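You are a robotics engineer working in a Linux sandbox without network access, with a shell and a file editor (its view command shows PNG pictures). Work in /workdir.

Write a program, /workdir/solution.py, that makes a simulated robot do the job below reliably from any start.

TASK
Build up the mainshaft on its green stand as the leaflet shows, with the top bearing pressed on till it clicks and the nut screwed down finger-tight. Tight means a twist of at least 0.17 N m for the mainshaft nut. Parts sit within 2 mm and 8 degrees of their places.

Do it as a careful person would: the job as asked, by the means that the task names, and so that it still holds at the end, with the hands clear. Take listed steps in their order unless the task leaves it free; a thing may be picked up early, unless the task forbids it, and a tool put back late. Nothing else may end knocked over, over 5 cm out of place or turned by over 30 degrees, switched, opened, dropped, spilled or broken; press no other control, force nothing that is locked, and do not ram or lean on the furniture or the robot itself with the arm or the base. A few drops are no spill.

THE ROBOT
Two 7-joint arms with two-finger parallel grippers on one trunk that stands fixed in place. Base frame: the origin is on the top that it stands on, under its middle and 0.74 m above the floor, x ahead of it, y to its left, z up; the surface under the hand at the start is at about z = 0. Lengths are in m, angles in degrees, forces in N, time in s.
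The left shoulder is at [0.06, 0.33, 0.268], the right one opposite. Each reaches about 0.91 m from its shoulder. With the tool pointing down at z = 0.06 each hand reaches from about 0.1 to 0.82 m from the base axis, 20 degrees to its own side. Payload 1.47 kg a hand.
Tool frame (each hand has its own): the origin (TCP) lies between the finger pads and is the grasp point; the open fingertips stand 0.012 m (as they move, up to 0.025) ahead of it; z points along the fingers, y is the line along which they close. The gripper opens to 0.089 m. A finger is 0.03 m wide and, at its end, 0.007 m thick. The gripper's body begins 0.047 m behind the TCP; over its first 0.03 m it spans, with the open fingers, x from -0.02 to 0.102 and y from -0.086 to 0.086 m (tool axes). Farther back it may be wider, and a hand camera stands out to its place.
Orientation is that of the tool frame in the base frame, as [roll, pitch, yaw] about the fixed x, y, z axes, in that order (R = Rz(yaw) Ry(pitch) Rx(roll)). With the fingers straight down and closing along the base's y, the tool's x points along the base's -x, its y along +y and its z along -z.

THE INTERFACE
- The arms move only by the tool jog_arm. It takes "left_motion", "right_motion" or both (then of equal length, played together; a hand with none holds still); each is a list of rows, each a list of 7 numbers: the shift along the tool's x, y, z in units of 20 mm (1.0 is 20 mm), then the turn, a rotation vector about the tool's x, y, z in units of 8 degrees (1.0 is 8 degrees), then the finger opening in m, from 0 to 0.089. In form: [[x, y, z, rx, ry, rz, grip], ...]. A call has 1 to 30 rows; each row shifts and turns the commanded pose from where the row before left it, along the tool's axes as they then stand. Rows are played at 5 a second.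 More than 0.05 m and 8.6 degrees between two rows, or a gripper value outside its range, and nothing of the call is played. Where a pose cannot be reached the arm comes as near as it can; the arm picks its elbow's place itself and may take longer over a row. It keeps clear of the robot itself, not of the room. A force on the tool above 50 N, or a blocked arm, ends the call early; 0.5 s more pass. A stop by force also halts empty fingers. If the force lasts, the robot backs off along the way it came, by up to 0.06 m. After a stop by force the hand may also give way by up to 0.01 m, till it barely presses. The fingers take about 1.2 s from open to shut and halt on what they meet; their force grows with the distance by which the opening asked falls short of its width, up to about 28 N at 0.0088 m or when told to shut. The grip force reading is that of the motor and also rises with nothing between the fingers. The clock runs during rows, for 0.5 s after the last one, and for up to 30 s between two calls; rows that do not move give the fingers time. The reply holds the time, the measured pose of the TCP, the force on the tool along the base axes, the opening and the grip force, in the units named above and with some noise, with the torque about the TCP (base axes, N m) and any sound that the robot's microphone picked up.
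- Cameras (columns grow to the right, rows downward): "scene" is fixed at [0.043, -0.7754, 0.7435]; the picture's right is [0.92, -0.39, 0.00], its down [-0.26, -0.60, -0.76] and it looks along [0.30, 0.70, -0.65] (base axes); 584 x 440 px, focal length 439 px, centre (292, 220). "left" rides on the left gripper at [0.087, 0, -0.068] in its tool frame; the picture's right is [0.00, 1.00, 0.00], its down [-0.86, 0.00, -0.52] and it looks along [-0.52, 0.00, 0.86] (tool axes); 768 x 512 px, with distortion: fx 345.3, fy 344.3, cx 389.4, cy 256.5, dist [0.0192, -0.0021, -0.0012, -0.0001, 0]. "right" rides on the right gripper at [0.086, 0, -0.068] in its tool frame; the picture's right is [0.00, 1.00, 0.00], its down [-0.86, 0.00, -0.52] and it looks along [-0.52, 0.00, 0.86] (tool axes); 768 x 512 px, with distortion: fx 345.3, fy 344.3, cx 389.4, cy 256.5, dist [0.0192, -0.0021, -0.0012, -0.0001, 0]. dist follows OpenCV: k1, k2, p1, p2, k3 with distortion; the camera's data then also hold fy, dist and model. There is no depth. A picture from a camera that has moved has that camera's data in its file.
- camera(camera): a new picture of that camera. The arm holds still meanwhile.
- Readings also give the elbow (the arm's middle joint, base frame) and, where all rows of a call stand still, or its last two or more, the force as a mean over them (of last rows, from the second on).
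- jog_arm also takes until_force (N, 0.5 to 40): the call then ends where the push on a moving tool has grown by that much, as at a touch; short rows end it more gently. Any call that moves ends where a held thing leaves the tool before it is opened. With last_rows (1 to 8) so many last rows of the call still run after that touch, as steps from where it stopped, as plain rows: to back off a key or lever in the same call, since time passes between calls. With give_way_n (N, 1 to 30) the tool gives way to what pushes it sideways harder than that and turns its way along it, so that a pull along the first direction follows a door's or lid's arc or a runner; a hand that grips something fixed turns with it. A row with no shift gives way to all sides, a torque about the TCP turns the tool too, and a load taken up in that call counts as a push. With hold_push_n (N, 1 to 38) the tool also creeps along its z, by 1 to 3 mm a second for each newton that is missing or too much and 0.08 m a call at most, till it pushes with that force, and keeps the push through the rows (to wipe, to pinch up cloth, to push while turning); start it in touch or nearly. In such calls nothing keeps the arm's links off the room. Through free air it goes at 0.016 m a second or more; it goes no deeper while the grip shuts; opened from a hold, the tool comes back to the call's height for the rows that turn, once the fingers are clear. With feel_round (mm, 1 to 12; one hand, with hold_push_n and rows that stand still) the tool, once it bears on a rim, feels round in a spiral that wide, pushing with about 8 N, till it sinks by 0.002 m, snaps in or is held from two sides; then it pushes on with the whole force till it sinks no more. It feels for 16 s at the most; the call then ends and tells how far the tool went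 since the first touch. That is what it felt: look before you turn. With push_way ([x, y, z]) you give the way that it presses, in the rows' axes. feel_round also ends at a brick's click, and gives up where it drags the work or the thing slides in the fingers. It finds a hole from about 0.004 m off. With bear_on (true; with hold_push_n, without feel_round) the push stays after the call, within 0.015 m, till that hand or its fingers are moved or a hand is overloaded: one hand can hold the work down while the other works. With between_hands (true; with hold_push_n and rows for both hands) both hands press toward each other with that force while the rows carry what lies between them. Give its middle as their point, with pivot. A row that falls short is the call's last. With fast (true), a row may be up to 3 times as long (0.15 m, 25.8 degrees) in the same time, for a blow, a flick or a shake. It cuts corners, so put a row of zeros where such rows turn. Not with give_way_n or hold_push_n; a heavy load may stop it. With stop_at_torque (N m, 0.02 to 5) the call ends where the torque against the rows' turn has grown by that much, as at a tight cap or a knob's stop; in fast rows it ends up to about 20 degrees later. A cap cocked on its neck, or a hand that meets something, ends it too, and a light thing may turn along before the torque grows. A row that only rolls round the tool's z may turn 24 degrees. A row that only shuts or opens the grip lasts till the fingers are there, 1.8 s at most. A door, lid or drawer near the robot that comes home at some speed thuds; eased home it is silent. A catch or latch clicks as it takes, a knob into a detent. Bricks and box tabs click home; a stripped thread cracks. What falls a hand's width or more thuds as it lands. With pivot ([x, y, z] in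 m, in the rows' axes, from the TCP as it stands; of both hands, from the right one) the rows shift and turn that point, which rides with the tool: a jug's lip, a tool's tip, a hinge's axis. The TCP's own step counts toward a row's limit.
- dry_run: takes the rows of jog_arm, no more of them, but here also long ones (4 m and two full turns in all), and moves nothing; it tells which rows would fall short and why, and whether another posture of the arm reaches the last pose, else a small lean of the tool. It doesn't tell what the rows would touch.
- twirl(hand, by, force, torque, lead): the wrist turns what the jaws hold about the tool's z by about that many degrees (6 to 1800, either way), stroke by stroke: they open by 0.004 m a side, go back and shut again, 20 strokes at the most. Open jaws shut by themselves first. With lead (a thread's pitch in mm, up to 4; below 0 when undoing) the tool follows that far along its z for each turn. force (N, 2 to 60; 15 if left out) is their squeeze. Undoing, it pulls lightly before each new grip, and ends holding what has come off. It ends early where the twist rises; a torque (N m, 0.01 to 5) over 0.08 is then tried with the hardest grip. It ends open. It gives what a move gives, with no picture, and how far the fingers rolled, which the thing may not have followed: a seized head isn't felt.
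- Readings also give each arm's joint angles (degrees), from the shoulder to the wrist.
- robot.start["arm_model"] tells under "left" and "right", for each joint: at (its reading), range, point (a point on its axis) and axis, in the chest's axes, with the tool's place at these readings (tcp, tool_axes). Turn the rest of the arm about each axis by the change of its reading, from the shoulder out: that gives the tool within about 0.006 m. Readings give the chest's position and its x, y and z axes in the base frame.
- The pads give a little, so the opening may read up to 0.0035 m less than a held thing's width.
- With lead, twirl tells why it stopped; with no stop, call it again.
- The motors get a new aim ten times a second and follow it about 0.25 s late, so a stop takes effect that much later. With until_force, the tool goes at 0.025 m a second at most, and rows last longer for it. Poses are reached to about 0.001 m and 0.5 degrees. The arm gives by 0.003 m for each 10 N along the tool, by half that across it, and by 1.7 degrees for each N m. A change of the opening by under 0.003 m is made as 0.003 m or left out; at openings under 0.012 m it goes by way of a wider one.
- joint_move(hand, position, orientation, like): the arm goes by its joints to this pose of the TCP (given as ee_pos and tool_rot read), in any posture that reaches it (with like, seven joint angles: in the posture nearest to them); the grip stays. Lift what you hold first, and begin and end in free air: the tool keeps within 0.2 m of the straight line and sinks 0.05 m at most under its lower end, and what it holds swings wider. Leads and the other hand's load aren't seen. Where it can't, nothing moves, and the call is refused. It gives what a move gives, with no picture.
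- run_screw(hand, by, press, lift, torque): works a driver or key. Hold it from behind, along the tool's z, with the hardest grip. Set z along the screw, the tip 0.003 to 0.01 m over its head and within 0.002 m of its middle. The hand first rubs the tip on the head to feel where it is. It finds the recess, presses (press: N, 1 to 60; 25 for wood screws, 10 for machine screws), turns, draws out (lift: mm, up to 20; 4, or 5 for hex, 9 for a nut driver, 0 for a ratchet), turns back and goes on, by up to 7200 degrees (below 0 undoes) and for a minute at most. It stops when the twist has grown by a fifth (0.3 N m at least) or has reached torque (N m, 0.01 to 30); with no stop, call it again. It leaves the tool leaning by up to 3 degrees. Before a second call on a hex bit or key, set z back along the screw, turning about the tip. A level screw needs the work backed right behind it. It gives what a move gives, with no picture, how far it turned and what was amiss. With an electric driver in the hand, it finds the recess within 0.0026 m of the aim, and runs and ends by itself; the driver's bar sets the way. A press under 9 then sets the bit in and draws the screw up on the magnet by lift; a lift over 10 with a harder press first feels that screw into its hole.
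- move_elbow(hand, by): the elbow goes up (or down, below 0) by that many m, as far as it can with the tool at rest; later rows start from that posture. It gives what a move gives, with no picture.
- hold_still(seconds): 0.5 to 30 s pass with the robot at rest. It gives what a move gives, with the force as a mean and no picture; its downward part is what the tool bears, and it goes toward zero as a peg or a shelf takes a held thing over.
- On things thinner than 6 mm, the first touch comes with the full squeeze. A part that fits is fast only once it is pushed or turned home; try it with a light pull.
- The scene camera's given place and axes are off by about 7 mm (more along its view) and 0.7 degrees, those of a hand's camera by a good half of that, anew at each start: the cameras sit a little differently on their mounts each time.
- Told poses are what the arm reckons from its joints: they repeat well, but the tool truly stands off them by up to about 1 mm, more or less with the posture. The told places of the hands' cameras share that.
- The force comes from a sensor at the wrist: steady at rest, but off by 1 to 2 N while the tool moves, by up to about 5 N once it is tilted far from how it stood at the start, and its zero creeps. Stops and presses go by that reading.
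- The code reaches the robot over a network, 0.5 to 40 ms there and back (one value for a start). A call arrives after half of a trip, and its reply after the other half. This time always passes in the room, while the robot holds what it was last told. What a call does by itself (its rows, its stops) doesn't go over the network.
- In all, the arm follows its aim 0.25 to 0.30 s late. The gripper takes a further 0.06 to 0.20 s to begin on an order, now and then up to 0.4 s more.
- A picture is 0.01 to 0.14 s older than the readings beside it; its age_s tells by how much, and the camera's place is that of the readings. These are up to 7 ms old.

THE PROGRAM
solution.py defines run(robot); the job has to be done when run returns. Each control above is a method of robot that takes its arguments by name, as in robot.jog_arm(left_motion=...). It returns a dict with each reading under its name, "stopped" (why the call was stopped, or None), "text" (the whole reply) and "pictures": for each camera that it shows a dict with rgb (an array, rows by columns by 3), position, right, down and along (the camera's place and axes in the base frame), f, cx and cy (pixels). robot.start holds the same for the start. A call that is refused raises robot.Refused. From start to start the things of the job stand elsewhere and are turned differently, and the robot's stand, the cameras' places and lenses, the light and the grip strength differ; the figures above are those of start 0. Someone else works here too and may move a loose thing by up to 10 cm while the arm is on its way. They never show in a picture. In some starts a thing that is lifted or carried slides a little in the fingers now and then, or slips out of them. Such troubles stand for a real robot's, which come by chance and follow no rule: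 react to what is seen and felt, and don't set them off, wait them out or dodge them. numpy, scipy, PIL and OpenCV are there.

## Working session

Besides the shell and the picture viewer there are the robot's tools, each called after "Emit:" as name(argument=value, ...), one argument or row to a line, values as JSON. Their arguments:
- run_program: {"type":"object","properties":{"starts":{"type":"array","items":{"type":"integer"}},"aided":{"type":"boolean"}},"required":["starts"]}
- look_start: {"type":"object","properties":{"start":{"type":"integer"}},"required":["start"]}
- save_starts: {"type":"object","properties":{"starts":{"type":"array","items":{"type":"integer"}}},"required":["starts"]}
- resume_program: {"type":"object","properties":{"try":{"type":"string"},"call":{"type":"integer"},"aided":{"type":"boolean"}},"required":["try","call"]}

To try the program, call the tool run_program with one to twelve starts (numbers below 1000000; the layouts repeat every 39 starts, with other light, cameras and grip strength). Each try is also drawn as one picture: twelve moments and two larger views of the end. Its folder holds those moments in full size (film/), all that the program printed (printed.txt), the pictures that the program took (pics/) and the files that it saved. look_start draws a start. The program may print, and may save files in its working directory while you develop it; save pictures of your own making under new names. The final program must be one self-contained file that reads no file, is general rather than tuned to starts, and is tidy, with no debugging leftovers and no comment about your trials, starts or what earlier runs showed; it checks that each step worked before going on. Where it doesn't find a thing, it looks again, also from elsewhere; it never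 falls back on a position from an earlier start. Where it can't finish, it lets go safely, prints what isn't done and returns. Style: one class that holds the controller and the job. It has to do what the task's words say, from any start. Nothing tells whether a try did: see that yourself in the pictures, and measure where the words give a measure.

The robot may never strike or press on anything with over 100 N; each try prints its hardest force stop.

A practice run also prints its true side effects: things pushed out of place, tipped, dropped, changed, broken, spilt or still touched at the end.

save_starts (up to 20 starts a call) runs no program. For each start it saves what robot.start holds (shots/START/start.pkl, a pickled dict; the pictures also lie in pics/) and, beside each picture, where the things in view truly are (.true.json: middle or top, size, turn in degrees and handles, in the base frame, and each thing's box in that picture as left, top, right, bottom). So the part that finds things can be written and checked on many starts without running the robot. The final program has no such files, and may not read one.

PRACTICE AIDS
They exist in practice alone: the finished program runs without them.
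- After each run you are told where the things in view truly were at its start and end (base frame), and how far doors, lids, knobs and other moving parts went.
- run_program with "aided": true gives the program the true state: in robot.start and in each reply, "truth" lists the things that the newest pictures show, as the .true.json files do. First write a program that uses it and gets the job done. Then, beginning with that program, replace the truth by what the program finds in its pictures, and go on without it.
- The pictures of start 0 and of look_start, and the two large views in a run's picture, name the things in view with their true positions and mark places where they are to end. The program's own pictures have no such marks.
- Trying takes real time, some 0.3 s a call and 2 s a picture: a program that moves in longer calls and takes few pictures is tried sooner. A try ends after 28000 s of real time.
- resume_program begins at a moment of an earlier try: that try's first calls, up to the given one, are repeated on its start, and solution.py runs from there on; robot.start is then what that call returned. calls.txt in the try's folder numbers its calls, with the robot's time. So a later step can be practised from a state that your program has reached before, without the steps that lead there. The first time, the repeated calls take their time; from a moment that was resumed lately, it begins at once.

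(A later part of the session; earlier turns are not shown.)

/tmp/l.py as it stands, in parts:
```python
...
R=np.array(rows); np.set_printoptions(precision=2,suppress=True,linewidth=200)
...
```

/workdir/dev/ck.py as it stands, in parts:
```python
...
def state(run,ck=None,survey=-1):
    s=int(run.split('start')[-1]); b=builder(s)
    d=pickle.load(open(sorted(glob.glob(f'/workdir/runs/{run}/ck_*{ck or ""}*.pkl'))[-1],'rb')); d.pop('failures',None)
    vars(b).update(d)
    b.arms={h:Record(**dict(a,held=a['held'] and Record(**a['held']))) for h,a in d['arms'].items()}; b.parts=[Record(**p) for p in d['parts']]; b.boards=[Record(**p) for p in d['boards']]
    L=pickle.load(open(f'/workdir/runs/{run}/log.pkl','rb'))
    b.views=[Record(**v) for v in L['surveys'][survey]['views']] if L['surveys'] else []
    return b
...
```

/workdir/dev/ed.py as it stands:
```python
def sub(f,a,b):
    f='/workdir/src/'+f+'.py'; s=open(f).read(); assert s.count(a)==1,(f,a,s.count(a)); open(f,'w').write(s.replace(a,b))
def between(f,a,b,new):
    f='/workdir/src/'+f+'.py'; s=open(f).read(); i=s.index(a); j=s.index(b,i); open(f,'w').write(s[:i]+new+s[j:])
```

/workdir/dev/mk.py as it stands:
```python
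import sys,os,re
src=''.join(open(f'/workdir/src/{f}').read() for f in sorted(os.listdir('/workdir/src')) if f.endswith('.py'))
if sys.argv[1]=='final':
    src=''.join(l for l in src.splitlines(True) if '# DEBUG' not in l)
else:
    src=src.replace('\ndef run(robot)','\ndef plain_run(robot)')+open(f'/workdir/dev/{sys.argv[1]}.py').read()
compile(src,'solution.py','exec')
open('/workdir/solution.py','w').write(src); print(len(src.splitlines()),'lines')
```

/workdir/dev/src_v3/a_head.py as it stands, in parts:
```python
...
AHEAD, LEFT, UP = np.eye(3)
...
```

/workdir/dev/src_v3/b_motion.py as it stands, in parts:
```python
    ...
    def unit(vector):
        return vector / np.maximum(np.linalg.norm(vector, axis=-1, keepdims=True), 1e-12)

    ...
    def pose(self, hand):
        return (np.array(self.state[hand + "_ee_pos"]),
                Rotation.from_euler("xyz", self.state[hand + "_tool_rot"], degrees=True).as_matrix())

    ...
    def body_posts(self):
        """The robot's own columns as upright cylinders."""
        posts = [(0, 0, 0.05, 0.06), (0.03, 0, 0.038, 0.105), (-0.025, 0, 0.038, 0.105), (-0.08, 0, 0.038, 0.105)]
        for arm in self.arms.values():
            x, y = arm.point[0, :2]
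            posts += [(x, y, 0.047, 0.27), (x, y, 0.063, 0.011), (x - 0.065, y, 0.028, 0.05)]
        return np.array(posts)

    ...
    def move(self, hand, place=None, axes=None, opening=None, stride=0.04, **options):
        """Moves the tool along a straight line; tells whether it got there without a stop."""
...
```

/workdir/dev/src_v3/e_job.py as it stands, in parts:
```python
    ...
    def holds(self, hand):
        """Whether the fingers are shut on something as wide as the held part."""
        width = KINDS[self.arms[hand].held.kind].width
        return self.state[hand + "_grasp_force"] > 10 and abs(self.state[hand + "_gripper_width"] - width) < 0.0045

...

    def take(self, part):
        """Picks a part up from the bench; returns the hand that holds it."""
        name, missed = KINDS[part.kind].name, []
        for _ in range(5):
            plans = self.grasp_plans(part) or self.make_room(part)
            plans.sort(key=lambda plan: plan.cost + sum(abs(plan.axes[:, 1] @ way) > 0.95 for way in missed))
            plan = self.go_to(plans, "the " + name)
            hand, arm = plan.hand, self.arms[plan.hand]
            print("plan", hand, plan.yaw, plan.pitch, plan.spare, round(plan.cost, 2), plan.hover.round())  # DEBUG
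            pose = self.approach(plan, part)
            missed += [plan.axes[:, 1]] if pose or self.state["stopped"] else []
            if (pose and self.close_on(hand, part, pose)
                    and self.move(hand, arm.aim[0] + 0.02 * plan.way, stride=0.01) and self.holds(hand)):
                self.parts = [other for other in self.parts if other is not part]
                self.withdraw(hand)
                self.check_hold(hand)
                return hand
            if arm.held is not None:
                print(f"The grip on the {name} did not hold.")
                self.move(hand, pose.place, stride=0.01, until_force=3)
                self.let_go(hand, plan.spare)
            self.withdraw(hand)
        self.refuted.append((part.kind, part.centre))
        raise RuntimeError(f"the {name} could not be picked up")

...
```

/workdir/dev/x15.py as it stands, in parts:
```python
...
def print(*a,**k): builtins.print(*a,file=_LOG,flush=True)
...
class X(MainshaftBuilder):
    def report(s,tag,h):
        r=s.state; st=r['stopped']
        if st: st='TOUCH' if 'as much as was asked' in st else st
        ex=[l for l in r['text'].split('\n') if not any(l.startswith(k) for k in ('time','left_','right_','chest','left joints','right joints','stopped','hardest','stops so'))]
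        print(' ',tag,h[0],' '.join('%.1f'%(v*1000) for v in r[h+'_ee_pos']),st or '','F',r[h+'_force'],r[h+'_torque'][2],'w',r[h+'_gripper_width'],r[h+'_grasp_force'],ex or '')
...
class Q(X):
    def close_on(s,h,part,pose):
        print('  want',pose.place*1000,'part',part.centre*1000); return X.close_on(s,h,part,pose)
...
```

```bash
cd /workdir; python - <<'E'
import sys; sys.path.insert(0,'dev')
from ed import *
sub('e_job','''            if (pose and self.close_on(hand, part, pose)
                    and self.move(hand, arm.aim[0] + 0.02 * plan.way, stride=0.01) and self.holds(hand)):
''','''            if pose and self.close_on(hand, part, pose) and self.lift(hand, plan.way):
''')
sub('e_job','''    def take(self, part):
''','''    def lift(self, hand, way):
        """Lifts the gripped part off the ground, straight up where this way is barred; tells whether it came along."""
        start = self.arms[hand].aim[0]
        for step in (0.02 * way, 0.03 * UP):
            self.move(hand, start + step, stride=0.01)
            self.report("lifted %s" % ((self.pose(hand)[0] - start - step) * 1000).round(1), hand)  # DEBUG
            if self.state["stopped"] or not self.holds(hand):
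                break
            if self.pose(hand)[0][2] > start[2] + 0.012:
                return True
        return False

    def take(self, part):
''')
E
python dev/mk.py x15; grep -n -B3 -A12 "closed r" runs/063_start247/log.txt | tail -40 | cut -c1-200; grep -n "jog_arm" runs/063_start247/calls.txt | head -20
```

```text
1996 lines
6-  #0 sight needle [ 127.3 -387.6   11.5] tilt 0 score 0.82
7-  #1 sight needle [ 127.  -387.4   11.7] tilt 0 score 0.81
8-  want [ 134.6 -394.9   37.2] part [ 128.6 -389.    13. ]
9:  closed r 134.6 -394.9 37.6  F [-0.3, 0.1, -0.3] -0.04 w 0.0303 28.2 
10-The grip on the needle bearing did not hold.
11-plan right 135 35 0.018 1.63 [-18. -31. -27. 164.  -9.  80.  12.]
12-  #2 sight needle [ 127.4 -387.4   11.5] tilt 1 score 0.81
13-  #3 sight needle [ 127.5 -387.3   12. ] tilt 1 score 0.84
14-  want [ 134.7 -394.6   37.2] part [ 128.8 -388.6   13. ]
15:  closed r 135.1 -394.0 37.5  F [-0.6, 0.3, -0.8] -0.06 w 0.0303 28.8 
16-The grip on the needle bearing did not hold.
17-no way True right [-38. -34. -27. 166.  -4.  79.  21.]
18-no way True right [-87. -34.  25. 165.  17.  82.  -2.]
19-no way True right [ -37.  -26.  -28.  162.   -1.   80. -163.]
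20-no way True right [ -9. -31. -26. 164. -12.  81.   8.]
21-no way True right [-59. -31.  27. 164.   8.  80. -14.]
22-no way True right [-50. -24.  28. 161.   3.  80. 165.]
23-refused right [-49.9 -24.2  28.1 161.2   2.8  79.9 165.7] [ 19. -38. -24. 168. -21.  84.  -2.]
24-jogged [ -2.  -35.5  -1.8 168.8 -11.6  80.7 -11.7] None
25-off posture right [ -2.  -35.5  -1.8 168.8 -11.6  80.7 -11.7] [ 19. -38. -24. 168. -21.  84.  -2.]
26-refused right [ -2.  -35.5  -1.8 168.8 -11.6  80.7 -11.7] [ 19. -38. -24. 168. -21.  84.  -2.]
27-jogged [ -2.1 -35.6  -1.8 168.9 -11.7  80.6 -11.4] None
72:72 112.6 s jog_arm
74:74 114.2 s jog_arm
75:75 115.7 s jog_arm
76:76 117.0 s jog_arm
77:77 117.7 s jog_arm
78:78 118.8 s jog_arm
79:79 119.9 s jog_arm
80:80 121.2 s jog_arm
84:84 127.8 s jog_arm
86:86 129.3 s jog_arm
87:87 130.8 s jog_arm
88:88 132.1 s jog_arm
89:89 132.9 s jog_arm
90:90 133.8 s jog_arm
91:91 134.9 s jog_arm
92:92 136.3 s jog_arm
105:105 158.6 s jog_arm
106:106 160.1 s jog_arm
107:107 161.7 s jog_arm
108:108 163.2 s jog_arm
```

Emit:
run_program(
  starts=[247],
)

```text
start 247: the program ran to its end; ended at 185 s after 119 calls; force stops 0; side effects: none; picture: runs/064_start247/film.png
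truly, at the start (base frame, m): copper thrust ring middle [0.24, -0.22, 0.019], turned -90.0 degrees; needle bearing middle [0.104, 0.2, 0.013], turned -79.0 degrees; red-ringed gear middle [0.416, 0.186, 0.022], turned 126.0 degrees; brass synchro ring middle [0.24, 0.02, 0.02], turned -57.0 degrees; synchro hub middle [0.149, -0.095, 0.009], turned -91.0 degrees; grooved shift sleeve middle [0.43, -0.114, 0.012], turned 31.0 degrees; brass synchro ring middle [0.325, -0.305, 0.02], turned -24.0 degrees; needle bearing middle [0.13, -0.39, 0.013], turned 175.0 degrees; blue-ringed gear middle [0.274, -0.4, 0.022], turned -35.0 degrees; yellow-ringed gear middle [0.331, 0.105, 0.018], turned 104.0 degrees; distance sleeve middle [0.337, -0.005, 0.015], turned -39.0 degrees; green-ringed gear middle [0.316, -0.184, 0.017], turned 32.0 degrees; black lock washer middle [0.325, 0.19, 0.019], turned 53.0 degrees; mainshaft bearing middle [0.402, -0.483, 0.007], turned -176.0 degrees; mainshaft nut middle [0.145, 0.055, 0.007], turned 20.0 degrees; left gear board middle [0.325, 0.105, 0.009], turned -90.0 degrees
truly, at the end (base frame, m): copper thrust ring middle [0.24, -0.22, 0.019], turned -90.0 degrees; needle bearing middle [0.104, 0.2, 0.013], turned -79.0 degrees; red-ringed gear middle [0.416, 0.186, 0.022], turned 126.0 degrees; brass synchro ring middle [0.24, 0.02, 0.02], turned -57.0 degrees; synchro hub middle [0.149, -0.095, 0.009], turned -91.0 degrees; grooved shift sleeve middle [0.43, -0.114, 0.012], turned 31.0 degrees; brass synchro ring middle [0.325, -0.305, 0.02], turned -24.0 degrees; needle bearing middle [0.13, -0.39, 0.013], turned 176.0 degrees; blue-ringed gear middle [0.274, -0.4, 0.022], turned -35.0 degrees; yellow-ringed gear middle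 [0.331, 0.105, 0.018], turned 104.0 degrees; distance sleeve middle [0.337, -0.005, 0.015], turned -39.0 degrees; green-ringed gear middle [0.316, -0.184, 0.017], turned 32.0 degrees; black lock washer middle [0.325, 0.19, 0.019], turned 53.0 degrees; mainshaft bearing middle [0.402, -0.483, 0.007], turned -176.0 degrees; mainshaft nut middle [0.145, 0.055, 0.007], turned 20.0 degrees; right gear board middle [0.325, -0.305, 0.009], turned -90.0 degrees
```

```bash
cd /workdir; cut -c1-220 runs/064_start247/log.txt; sed -n 68,119p runs/064_start247/calls.txt | tr '\n' ';'
```

```text
tip left [ 279.7 -100.8  197.9] [np.float64(0.43), np.float64(0.43), np.float64(0.43), np.float64(0.43)]
tip right [ 280.7 -100.4  197.2] [np.float64(0.47), np.float64(0.47), np.float64(0.47), np.float64(0.47)]
survey 28 views 78.5 {'left': (True, array([-3. , -3.5,  9.8,  0.6,  0.8,  0.8])), 'right': (True, array([ 1.7, -0.3,  3.1,  6.4,  2. , -1. ]))} 2 boards
  blue 274 -400 22 t0 1.00; bearing 401 -484 7 t0 0.97; yellow 331 104 18 t0 0.96; green 316 -185 16 t0 0.96; copper 240 -220 19 t0 0.94; washer 325 189 19 t0 0.89; brass 241 19 20 t0 0.89; red 416 185 22 t0 0.87; needle
plan right 135 35 0.018 1.51 [-18. -31. -27. 164.  -9.  80.  12.]
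  #0 sight needle [ 126.8 -387.2   11. ] tilt 1 score 0.82
  #1 sight needle [ 127.1 -387.5   11.6] tilt 1 score 0.85
  want [ 134.7 -395.2   37.2] part [ 128.8 -389.3   13. ]
  closed r 135.2 -395.6 37.1  F [-0.5, 0.1, -0.8] -0.05 w 0.0303 27.8 
  lifted [ -3.1   3.1 -16.6] r 135.9 -396.4 39.7  F [-0.5, 0.3, -1.3] -0.04 w 0.0303 27.4 ["right hand out of reach, approached as far as the arm can: row 1 (row 1: the arm would meet the robot's body; short by 0.004 m a
  lifted [  1.1  -1.1 -27.6] r 135.8 -396.3 39.6  F [-0.6, -0.1, -1.3] -0.07 w 0.0303 28.4 ["right hand out of reach, approached as far as the arm can: row 1 (row 1: the arm would meet the robot's body; short by 0.006 m 
The grip on the needle bearing did not hold.
plan right 135 35 0.018 1.59 [-18. -31. -27. 164.  -9.  80.  12.]
  #2 sight needle [ 127.7 -387.8   11.2] tilt 1 score 0.80
  #3 sight needle [ 127.8 -387.6   11.8] tilt 1 score 0.85
  want [ 135.2 -395.    37.2] part [ 129.3 -389.    13. ]
  closed r 135.2 -395.0 37.0  F [-0.6, 0.1, -0.6] -0.06 w 0.0303 28.2 
  lifted [ -4.2   4.2 -19.3] r 135.2 -395.0 37.0  F [-0.4, 0.1, -0.7] -0.04 w 0.0303 28.3 ["right hand out of reach, approached as far as the arm can: row 1 (row 1: the arm would meet the robot's body; short by 0.007 m a
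  lifted [  0.   -0.  -30.2] r 135.2 -395.0 37.0  F [-0.7, -0.2, -0.5] -0.07 w 0.0303 27.7 ["right hand out of reach, approached as far as the arm can: row 1 (row 1: the arm would meet the robot's body; short by 0.006 m 
The grip on the needle bearing did not hold.
no way True right [-38. -34. -27. 166.  -4.  79.  21.]
no way True right [-87. -34.  25. 165.  17.  82.  -2.]
no way True right [ -37.  -25.  -28.  162.   -1.   80. -163.]
no way True right [ -9. -31. -26. 164. -12.  81.   8.]
no way True right [-59. -31.  27. 164.   8.  80. -14.]
no way True right [-50. -24.  28. 161.   3.  80. 165.]
no way True right [ 19. -38. -24. 168. -21.  84.  -2.]
no way True right [-28. -39.  26. 169.   2.  79. -27.]
no way True right [  25.  -32.  -51.  160.  -22.   86. -166.]
no way True right [ -99.   10.   32.  144.    4.   89. -172.]
no way True right [ -4. -27.   1. 165. -11.  80. 168.]
no way True right [-143.   31.   74.  144.  -11.   90. -152.]
Mishap no way was found to the needle bearing
68 78.5 s camera;69 111.0 s joint_move;70 111.0 s dry_run;71 111.0 s camera;72 112.9 s jog_arm;73 113.0 s camera;74 114.5 s jog_arm;75 116.0 s jog_arm;76 117.3 s jog_arm;77 118.0 s jog_arm;78 118.8 s jog_arm;79 119.8 s jog_arm;80 120.9 s jog_arm;81 122.2 s jog_arm;82 125.9 s joint_move;83 125.9 s dry_run;84 126.0 s camera;85 127.8 s jog_arm;86 127.8 s camera;87 129.4 s jog_arm;88 130.9 s jog_arm;89 132.2 s jog_arm;90 132.9 s jog_arm;91 133.7 s jog_arm;92 134.5 s jog_arm;93 135.7 s jog_arm;94 137.0 s jog_arm;95 141.4 s joint_move;96 141.4 s dry_run;97 143.1 s joint_move;98 143.1 s dry_run;99 147.1 s joint_move;100 147.1 s dry_run;101 151.2 s joint_move;102 151.2 s dry_run;103 152.9 s joint_move;104 152.9 s dry_run;105 157.2 s joint_move;106 157.2 s dry_run;107 161.2 s joint_move;108 161.2 s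 dry_run;109 163.0 s joint_move;110 163.0 s dry_run;111 166.5 s joint_move;112 166.5 s dry_run;113 169.7 s joint_move;114 169.7 s dry_run;115 177.2 s joint_move;116 177.2 s dry_run;117 183.2 s joint_move;118 185.4 s joint_move;119 185.4 s dry_run;
```

View /workdir/runs/064_start247/film.png

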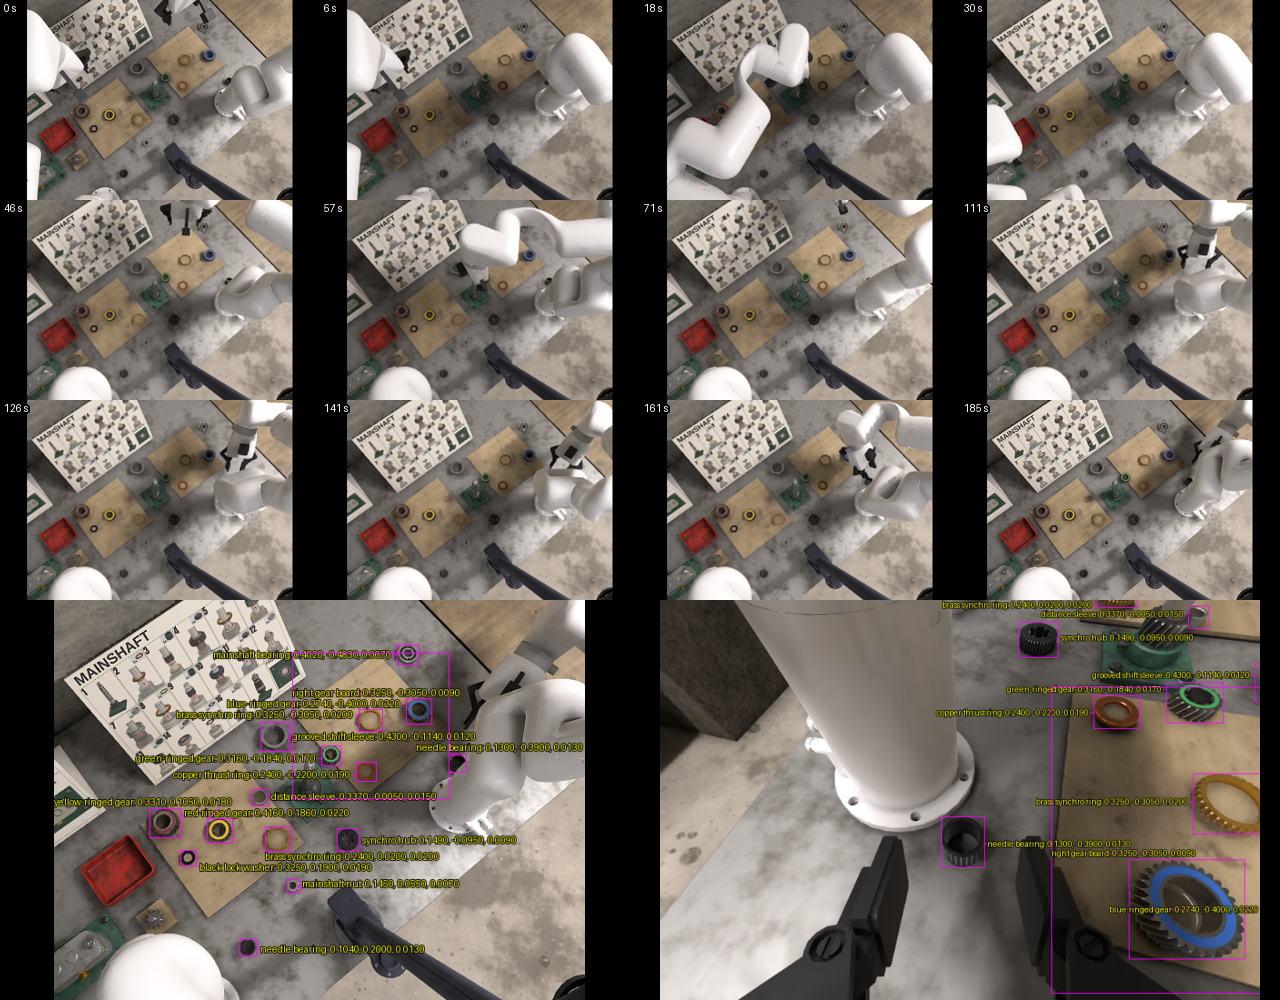

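```bash
cd /workdir; cat > dev/x16.py <<'E'

def run(robot):
    np.set_printoptions(suppress=True,precision=1,linewidth=220)
    st=robot.start; p=np.array(st['right_ee_pos']); R=Rotation.from_euler('xyz',st['right_tool_rot'],degrees=True).as_matrix()
    print(p,st['right_gripper_width'])
    away=np.array([p[0]-0.06,p[1]+0.33,0]); away/=np.linalg.norm(away)
    def rows(steps): return [[*map(float,R.T@s/0.02),0,0,0,0.019] for s in steps]
    for a,u,n in ((0,.01,2),(.002,.01,2),(.005,.005,3),(.01,.002,2),(.01,.01,2),(.02,.005,1),(.02,.02,1),(.03,.01,1),(.04,.02,1),(0,.045,1)):
        r=robot.dry_run(right_motion=rows([a*away+u*UP]*n)); print(a,u,n,r['text'][:330].replace('\n',' | '))
    r=robot.jog_arm(right_motion=rows([.02*away+.01*UP,.02*UP])); print(r['text'])
E
python dev/mk.py x16
```

```text
1934 lines
```

Emit:
resume_program(
  try="064_start247",
  call=76,
)

```text
start 247: the program ran to its end; ended at 118 s after 11 calls; force stops 0; side effects: ms needles is still touched; picture: runs/065_start247/film.png
truly, at the start (base frame, m): copper thrust ring middle [0.24, -0.22, 0.019], turned -90.0 degrees; needle bearing middle [0.104, 0.2, 0.013], turned -79.0 degrees; red-ringed gear middle [0.416, 0.186, 0.022], turned 126.0 degrees; brass synchro ring middle [0.24, 0.02, 0.02], turned -57.0 degrees; synchro hub middle [0.149, -0.095, 0.009], turned -91.0 degrees; grooved shift sleeve middle [0.43, -0.114, 0.012], turned 31.0 degrees; brass synchro ring middle [0.325, -0.305, 0.02], turned -24.0 degrees; needle bearing middle [0.13, -0.39, 0.013], turned 175.0 degrees; blue-ringed gear middle [0.274, -0.4, 0.022], turned -35.0 degrees; yellow-ringed gear middle [0.331, 0.105, 0.018], turned 104.0 degrees; distance sleeve middle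 [0.337, -0.005, 0.015], turned -39.0 degrees; green-ringed gear middle [0.316, -0.184, 0.017], turned 32.0 degrees; black lock washer middle [0.325, 0.19, 0.019], turned 53.0 degrees; mainshaft bearing middle [0.402, -0.483, 0.007], turned -176.0 degrees; mainshaft nut middle [0.145, 0.055, 0.007], turned 20.0 degrees; left gear board middle [0.325, 0.105, 0.009], turned -90.0 degrees
truly, at the end (base frame, m): copper thrust ring middle [0.24, -0.22, 0.019], turned -90.0 degrees; needle bearing middle [0.104, 0.2, 0.013], turned -79.0 degrees; red-ringed gear middle [0.416, 0.186, 0.022], turned 126.0 degrees; brass synchro ring middle [0.24, 0.02, 0.02], turned -57.0 degrees; synchro hub middle [0.149, -0.095, 0.009], turned -91.0 degrees; grooved shift sleeve middle [0.43, -0.114, 0.012], turned 31.0 degrees; brass synchro ring middle [0.325, -0.305, 0.02], turned -24.0 degrees; needle bearing middle [0.144, -0.402, 0.043], turned 175.0 degrees; blue-ringed gear middle [0.274, -0.4, 0.022], turned -35.0 degrees; yellow-ringed gear middle [0.331, 0.105, 0.018], turned 104.0 degrees; distance sleeve middle [0.337, -0.005, 0.015], turned -39.0 degrees; green-ringed gear middle [0.316, -0.184, 0.017], turned 32.0 degrees; black lock washer middle [0.325, 0.19, 0.019], turned 53.0 degrees; mainshaft bearing middle [0.402, -0.483, 0.007], turned -176.0 degrees; mainshaft nut middle [0.145, 0.055, 0.007], turned 20.0 degrees; right gear board middle [0.325, -0.305, 0.009], turned -90.0 degrees
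[ 0.1 -0.4  0. ] 0.0303
0 0.01 2 right hand would fall short: row 1, 2 (row 1: the arm would meet the robot's body; short by 0.009 m and 0.0 degrees; no clear posture reaches the last pose from here; it does with the tool turned by [-11.0, -11.0, 0.0] degrees about the base axes)
0.002 0.01 2 right hand would fall short: row 1, 2 (row 1: the arm would meet the robot's body; short by 0.009 m and 0.0 degrees; another posture of the arm reaches the last pose)
0.005 0.005 3 every row is in reach
0.01 0.002 2 every row is in reach
0.01 0.01 2 every row is in reach
0.02 0.005 1 every row is in reach
0.02 0.02 1 every row is in reach
0.03 0.01 1 every row is in reach
0.04 0.02 1 every row is in reach
0 0.045 1 right hand would fall short: row 1 (row 1: the arm would meet the robot's body; short by 0.044 m and 0.0 degrees; no clear posture reaches the last pose from here)
time: 118.4
left_ee_pos: [0.0004, 0.6728, 0.2646]
left_tool_rot: [-180.0, 0.2, -170.0]
left_force: [-0.3, 0.1, -0.2]
left_torque: [-0.02, -0.04, 0.0]
left_gripper_width: 0.0887
left_grasp_force: 0.1
left_joint angles: [-97.8, -25.0, -1.9, 135.0, -0.6, 69.9, 90.7]
left_elbow: [0.0688, 0.254, 0.556]
right_ee_pos: [0.1499, -0.408, 0.0674]
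right_tool_rot: [179.9, 35.2, -45.1]
right_force: [-0.5, 0.1, -1.2]
right_torque: [0.05, -0.03, -0.05]
right_gripper_width: 0.0303
right_grasp_force: 27.5
right_joint angles: [-17.7, -21.8, -27.9, 167.4, -8.2, 67.8, 9.9]
right_elbow: [-0.01, -0.333, 0.5571]
right joints allow a turn about the tool's z of: [180.0, -250.0]
chest position: [-0.0001, 0.0, 0.2679]
chest axes: [[1.0, 0.0, 0.0], [0.0, 1.0, 0.0], [0.0, 0.0, 1.0]]
```

```bash
cd /workdir; python - <<'E'
import sys; sys.path.insert(0,'dev')
from ed import *
between('e_job','''    def lift(self, hand, way):
''','''    def take(self, part):
''','''    def lift(self, hand, way):
        """Lifts the gripped part, on a slant where the robot's body bars the way; tells whether it came along."""
        arm = self.arms[hand]
        lifted = self.move(hand, arm.aim[0] + 0.02 * way, stride=0.01)
        if not lifted and not self.state["stopped"]:
            arm.aim = (self.pose(hand)[0], arm.aim[1])
            away = self.unit(min(arm.aim[0][:2] - self.body_posts()[:, :2], key=np.linalg.norm))
            lifted = self.move(hand, arm.aim[0] + 0.02 * np.r_[away, 1], stride=0.01, until_force=5)
            arm.way_out = (arm.way_out[0] + 0.02 * np.r_[away, 0], arm.way_out[1])
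            self.report("slant", hand)  # DEBUG
        return lifted and self.holds(hand)

''')
E
python dev/mk.py x15
```

```text
1996 lines
```

Emit:
run_program(
  starts=[247],
)

```text
start 247: the program ran to its end; ended at 141 s after 86 calls; force stops 0; side effects: none; picture: runs/066_start247/film.png
truly, at the start (base frame, m): copper thrust ring middle [0.24, -0.22, 0.019], turned -90.0 degrees; needle bearing middle [0.104, 0.2, 0.013], turned -79.0 degrees; red-ringed gear middle [0.416, 0.186, 0.022], turned 126.0 degrees; brass synchro ring middle [0.24, 0.02, 0.02], turned -57.0 degrees; synchro hub middle [0.149, -0.095, 0.009], turned -91.0 degrees; grooved shift sleeve middle [0.43, -0.114, 0.012], turned 31.0 degrees; brass synchro ring middle [0.325, -0.305, 0.02], turned -24.0 degrees; needle bearing middle [0.13, -0.39, 0.013], turned 175.0 degrees; blue-ringed gear middle [0.274, -0.4, 0.022], turned -35.0 degrees; yellow-ringed gear middle [0.331, 0.105, 0.018], turned 104.0 degrees; distance sleeve middle [0.337, -0.005, 0.015], turned -39.0 degrees; green-ringed gear middle [0.316, -0.184, 0.017], turned 32.0 degrees; black lock washer middle [0.325, 0.19, 0.019], turned 53.0 degrees; mainshaft bearing middle [0.402, -0.483, 0.007], turned -176.0 degrees; mainshaft nut middle [0.145, 0.055, 0.007], turned 20.0 degrees; left gear board middle [0.325, 0.105, 0.009], turned -90.0 degrees
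truly, at the end (base frame, m): copper thrust ring middle [0.24, -0.22, 0.019], turned -90.0 degrees; needle bearing middle [0.104, 0.2, 0.013], turned -79.0 degrees; red-ringed gear middle [0.416, 0.186, 0.022], turned 126.0 degrees; brass synchro ring middle [0.24, 0.02, 0.02], turned -57.0 degrees; synchro hub middle [0.149, -0.095, 0.009], turned -91.0 degrees; grooved shift sleeve middle [0.43, -0.114, 0.012], turned 31.0 degrees; brass synchro ring middle [0.325, -0.305, 0.02], turned -24.0 degrees; needle bearing middle [0.399, -0.257, 0.022], turned -99.0 degrees; blue-ringed gear middle [0.274, -0.4, 0.022], turned -35.0 degrees; yellow-ringed gear middle [0.331, 0.105, 0.018], turned 104.0 degrees; distance sleeve middle [0.337, -0.005, 0.015], turned -39.0 degrees; green-ringed gear middle [0.316, -0.184, 0.017], turned 32.0 degrees; black lock washer middle [0.325, 0.19, 0.019], turned 53.0 degrees; mainshaft bearing middle [0.402, -0.483, 0.007], turned -176.0 degrees; mainshaft nut middle [0.145, 0.055, 0.007], turned 20.0 degrees; right gear board middle [0.325, -0.305, 0.009], turned -90.0 degrees
```

```bash
cd /workdir; python dev/mk.py final; cp solution.py dev/final_v4.py; rm -rf dev/src_v4; cp -r src dev/src_v4; awk 'length>120' solution.py; grep -n -i "debug\|self.dbg\|report\|peek\|open(\|truth" solution.py; python -m pyflakes solution.py 2>&1 | head; diff dev/final_v3.py solution.py; for n in 249 251 253 254 255 258 260 267 268 282 284 286; do ls -d runs/*_start$n 2>/dev/null; done
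```

```text
1890 lines
python3.13: No module named pyflakes
709c709,710
<         The first views, as many as exact tells, differ by a turn of the wrist alone and count most.
---
>         The first views, as many as exact tells, differ by a turn of the wrist alone and count most. Without
>         them only the bench's height tells the camera's depth. A result that misses the bench is not taken.
728,729c729,731
<         mount, ground = np.zeros(6), 0.0
<         mount = least_squares(errors, mount, args=(0,), loss="soft_l1", x_scale=0.001).x
---
>         free, ground = np.array([1, 1, exact > 0, 1, 1, 1]), 0.0
>         mount = free * least_squares(lambda mount: errors(free * mount, 0), np.zeros(6), loss="soft_l1",
>                                      x_scale=0.001).x
734a737,738
>         if on_ground.mean() < 0.3:
>             return
975c979,980
<         patches, found = self.best_patches(views, np.r_[place[:2], place[2] + 0.015], 0.042, 5), []
---
>         place = np.r_[place[:2], self.ground_height(place[None], 0)]
>         patches, found = self.best_patches(views, place + 0.015 * UP, 0.042, 5), []
1007c1012,1015
<         """How well a fit is explained by what was there at the first look: a pedestal, or the same edges."""
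---
>         """How well a fit is explained by what was there at the first look: a pedestal, or the same edges.
> 
>         The same edges don't speak against a part that the first look has missed.
>         """
1012a1021,1022
>         if self.upright(part.kind) in self.first_look.missed:
>             return 0.0
1028,1029c1038,1041
<         searches = [(self.guesses, self.round_places(self.bench_grid(0.002, 0.022))[:most])] * 3
<         searches.append((self.fallen_guesses, self.changed_places()[:most]))
---
>         high, low = (self.round_places(self.bench_grid(0.002, height)) for height in (0.022, 0.014))
>         searches = [(self.guesses, places[:most], 0.62) for places in (high, high, low, high)]
>         searches += [(self.fallen_guesses, self.changed_places()[:most], 0.62),
>                      (self.fallen_guesses, low[:2 * most], 0.47)]
1031,1032c1043,1044
<         for turn, (guess, places) in enumerate(searches):
<             sure = [part for part in self.parts if part.score > 0.62 - 0.12 * (part.kind == "hub")]
---
>         for turn, (guess, places, enough) in enumerate(searches):
>             sure = [part for part in self.parts if part.score > enough - 0.12 * (part.kind == "hub")]
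1035c1047
<             kinds += [UPTURNED[name] for name in UPTURNED if turn >= 2 and self.lacks(name, likely)]
---
>             kinds += [UPTURNED[name] for name in UPTURNED if turn >= 3 and self.lacks(name, likely)]
1048c1060,1061
<             self.first_look = Record(views=self.views, parts=[Record(**vars(part)) for part in self.parts])
---
>             self.first_look = Record(views=self.views, parts=[Record(**vars(part)) for part in self.parts],
>                                      missed=[name for name in self.needed if self.lacks(name, sure)])
1126c1139
<                 if circle:
---
>                 if circle and arm.grey is not None:
1460a1474,1484
>     def lift(self, hand, way):
>         """Lifts the gripped part, on a slant where the robot's body bars the way; tells whether it came along."""
>         arm = self.arms[hand]
>         lifted = self.move(hand, arm.aim[0] + 0.02 * way, stride=0.01)
>         if not lifted and not self.state["stopped"]:
>             arm.aim = (self.pose(hand)[0], arm.aim[1])
>             away = self.unit(min(arm.aim[0][:2] - self.body_posts()[:, :2], key=np.linalg.norm))
>             lifted = self.move(hand, arm.aim[0] + 0.02 * np.r_[away, 1], stride=0.01, until_force=5)
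>             arm.way_out = (arm.way_out[0] + 0.02 * np.r_[away, 0], arm.way_out[1])
>         return lifted and self.holds(hand)
> 
1471,1472c1495
<             if (pose and self.close_on(hand, part, pose)
<                     and self.move(hand, arm.aim[0] + 0.02 * plan.way, stride=0.01) and self.holds(hand)):
---
>             if pose and self.close_on(hand, part, pose) and self.lift(hand, plan.way):
```

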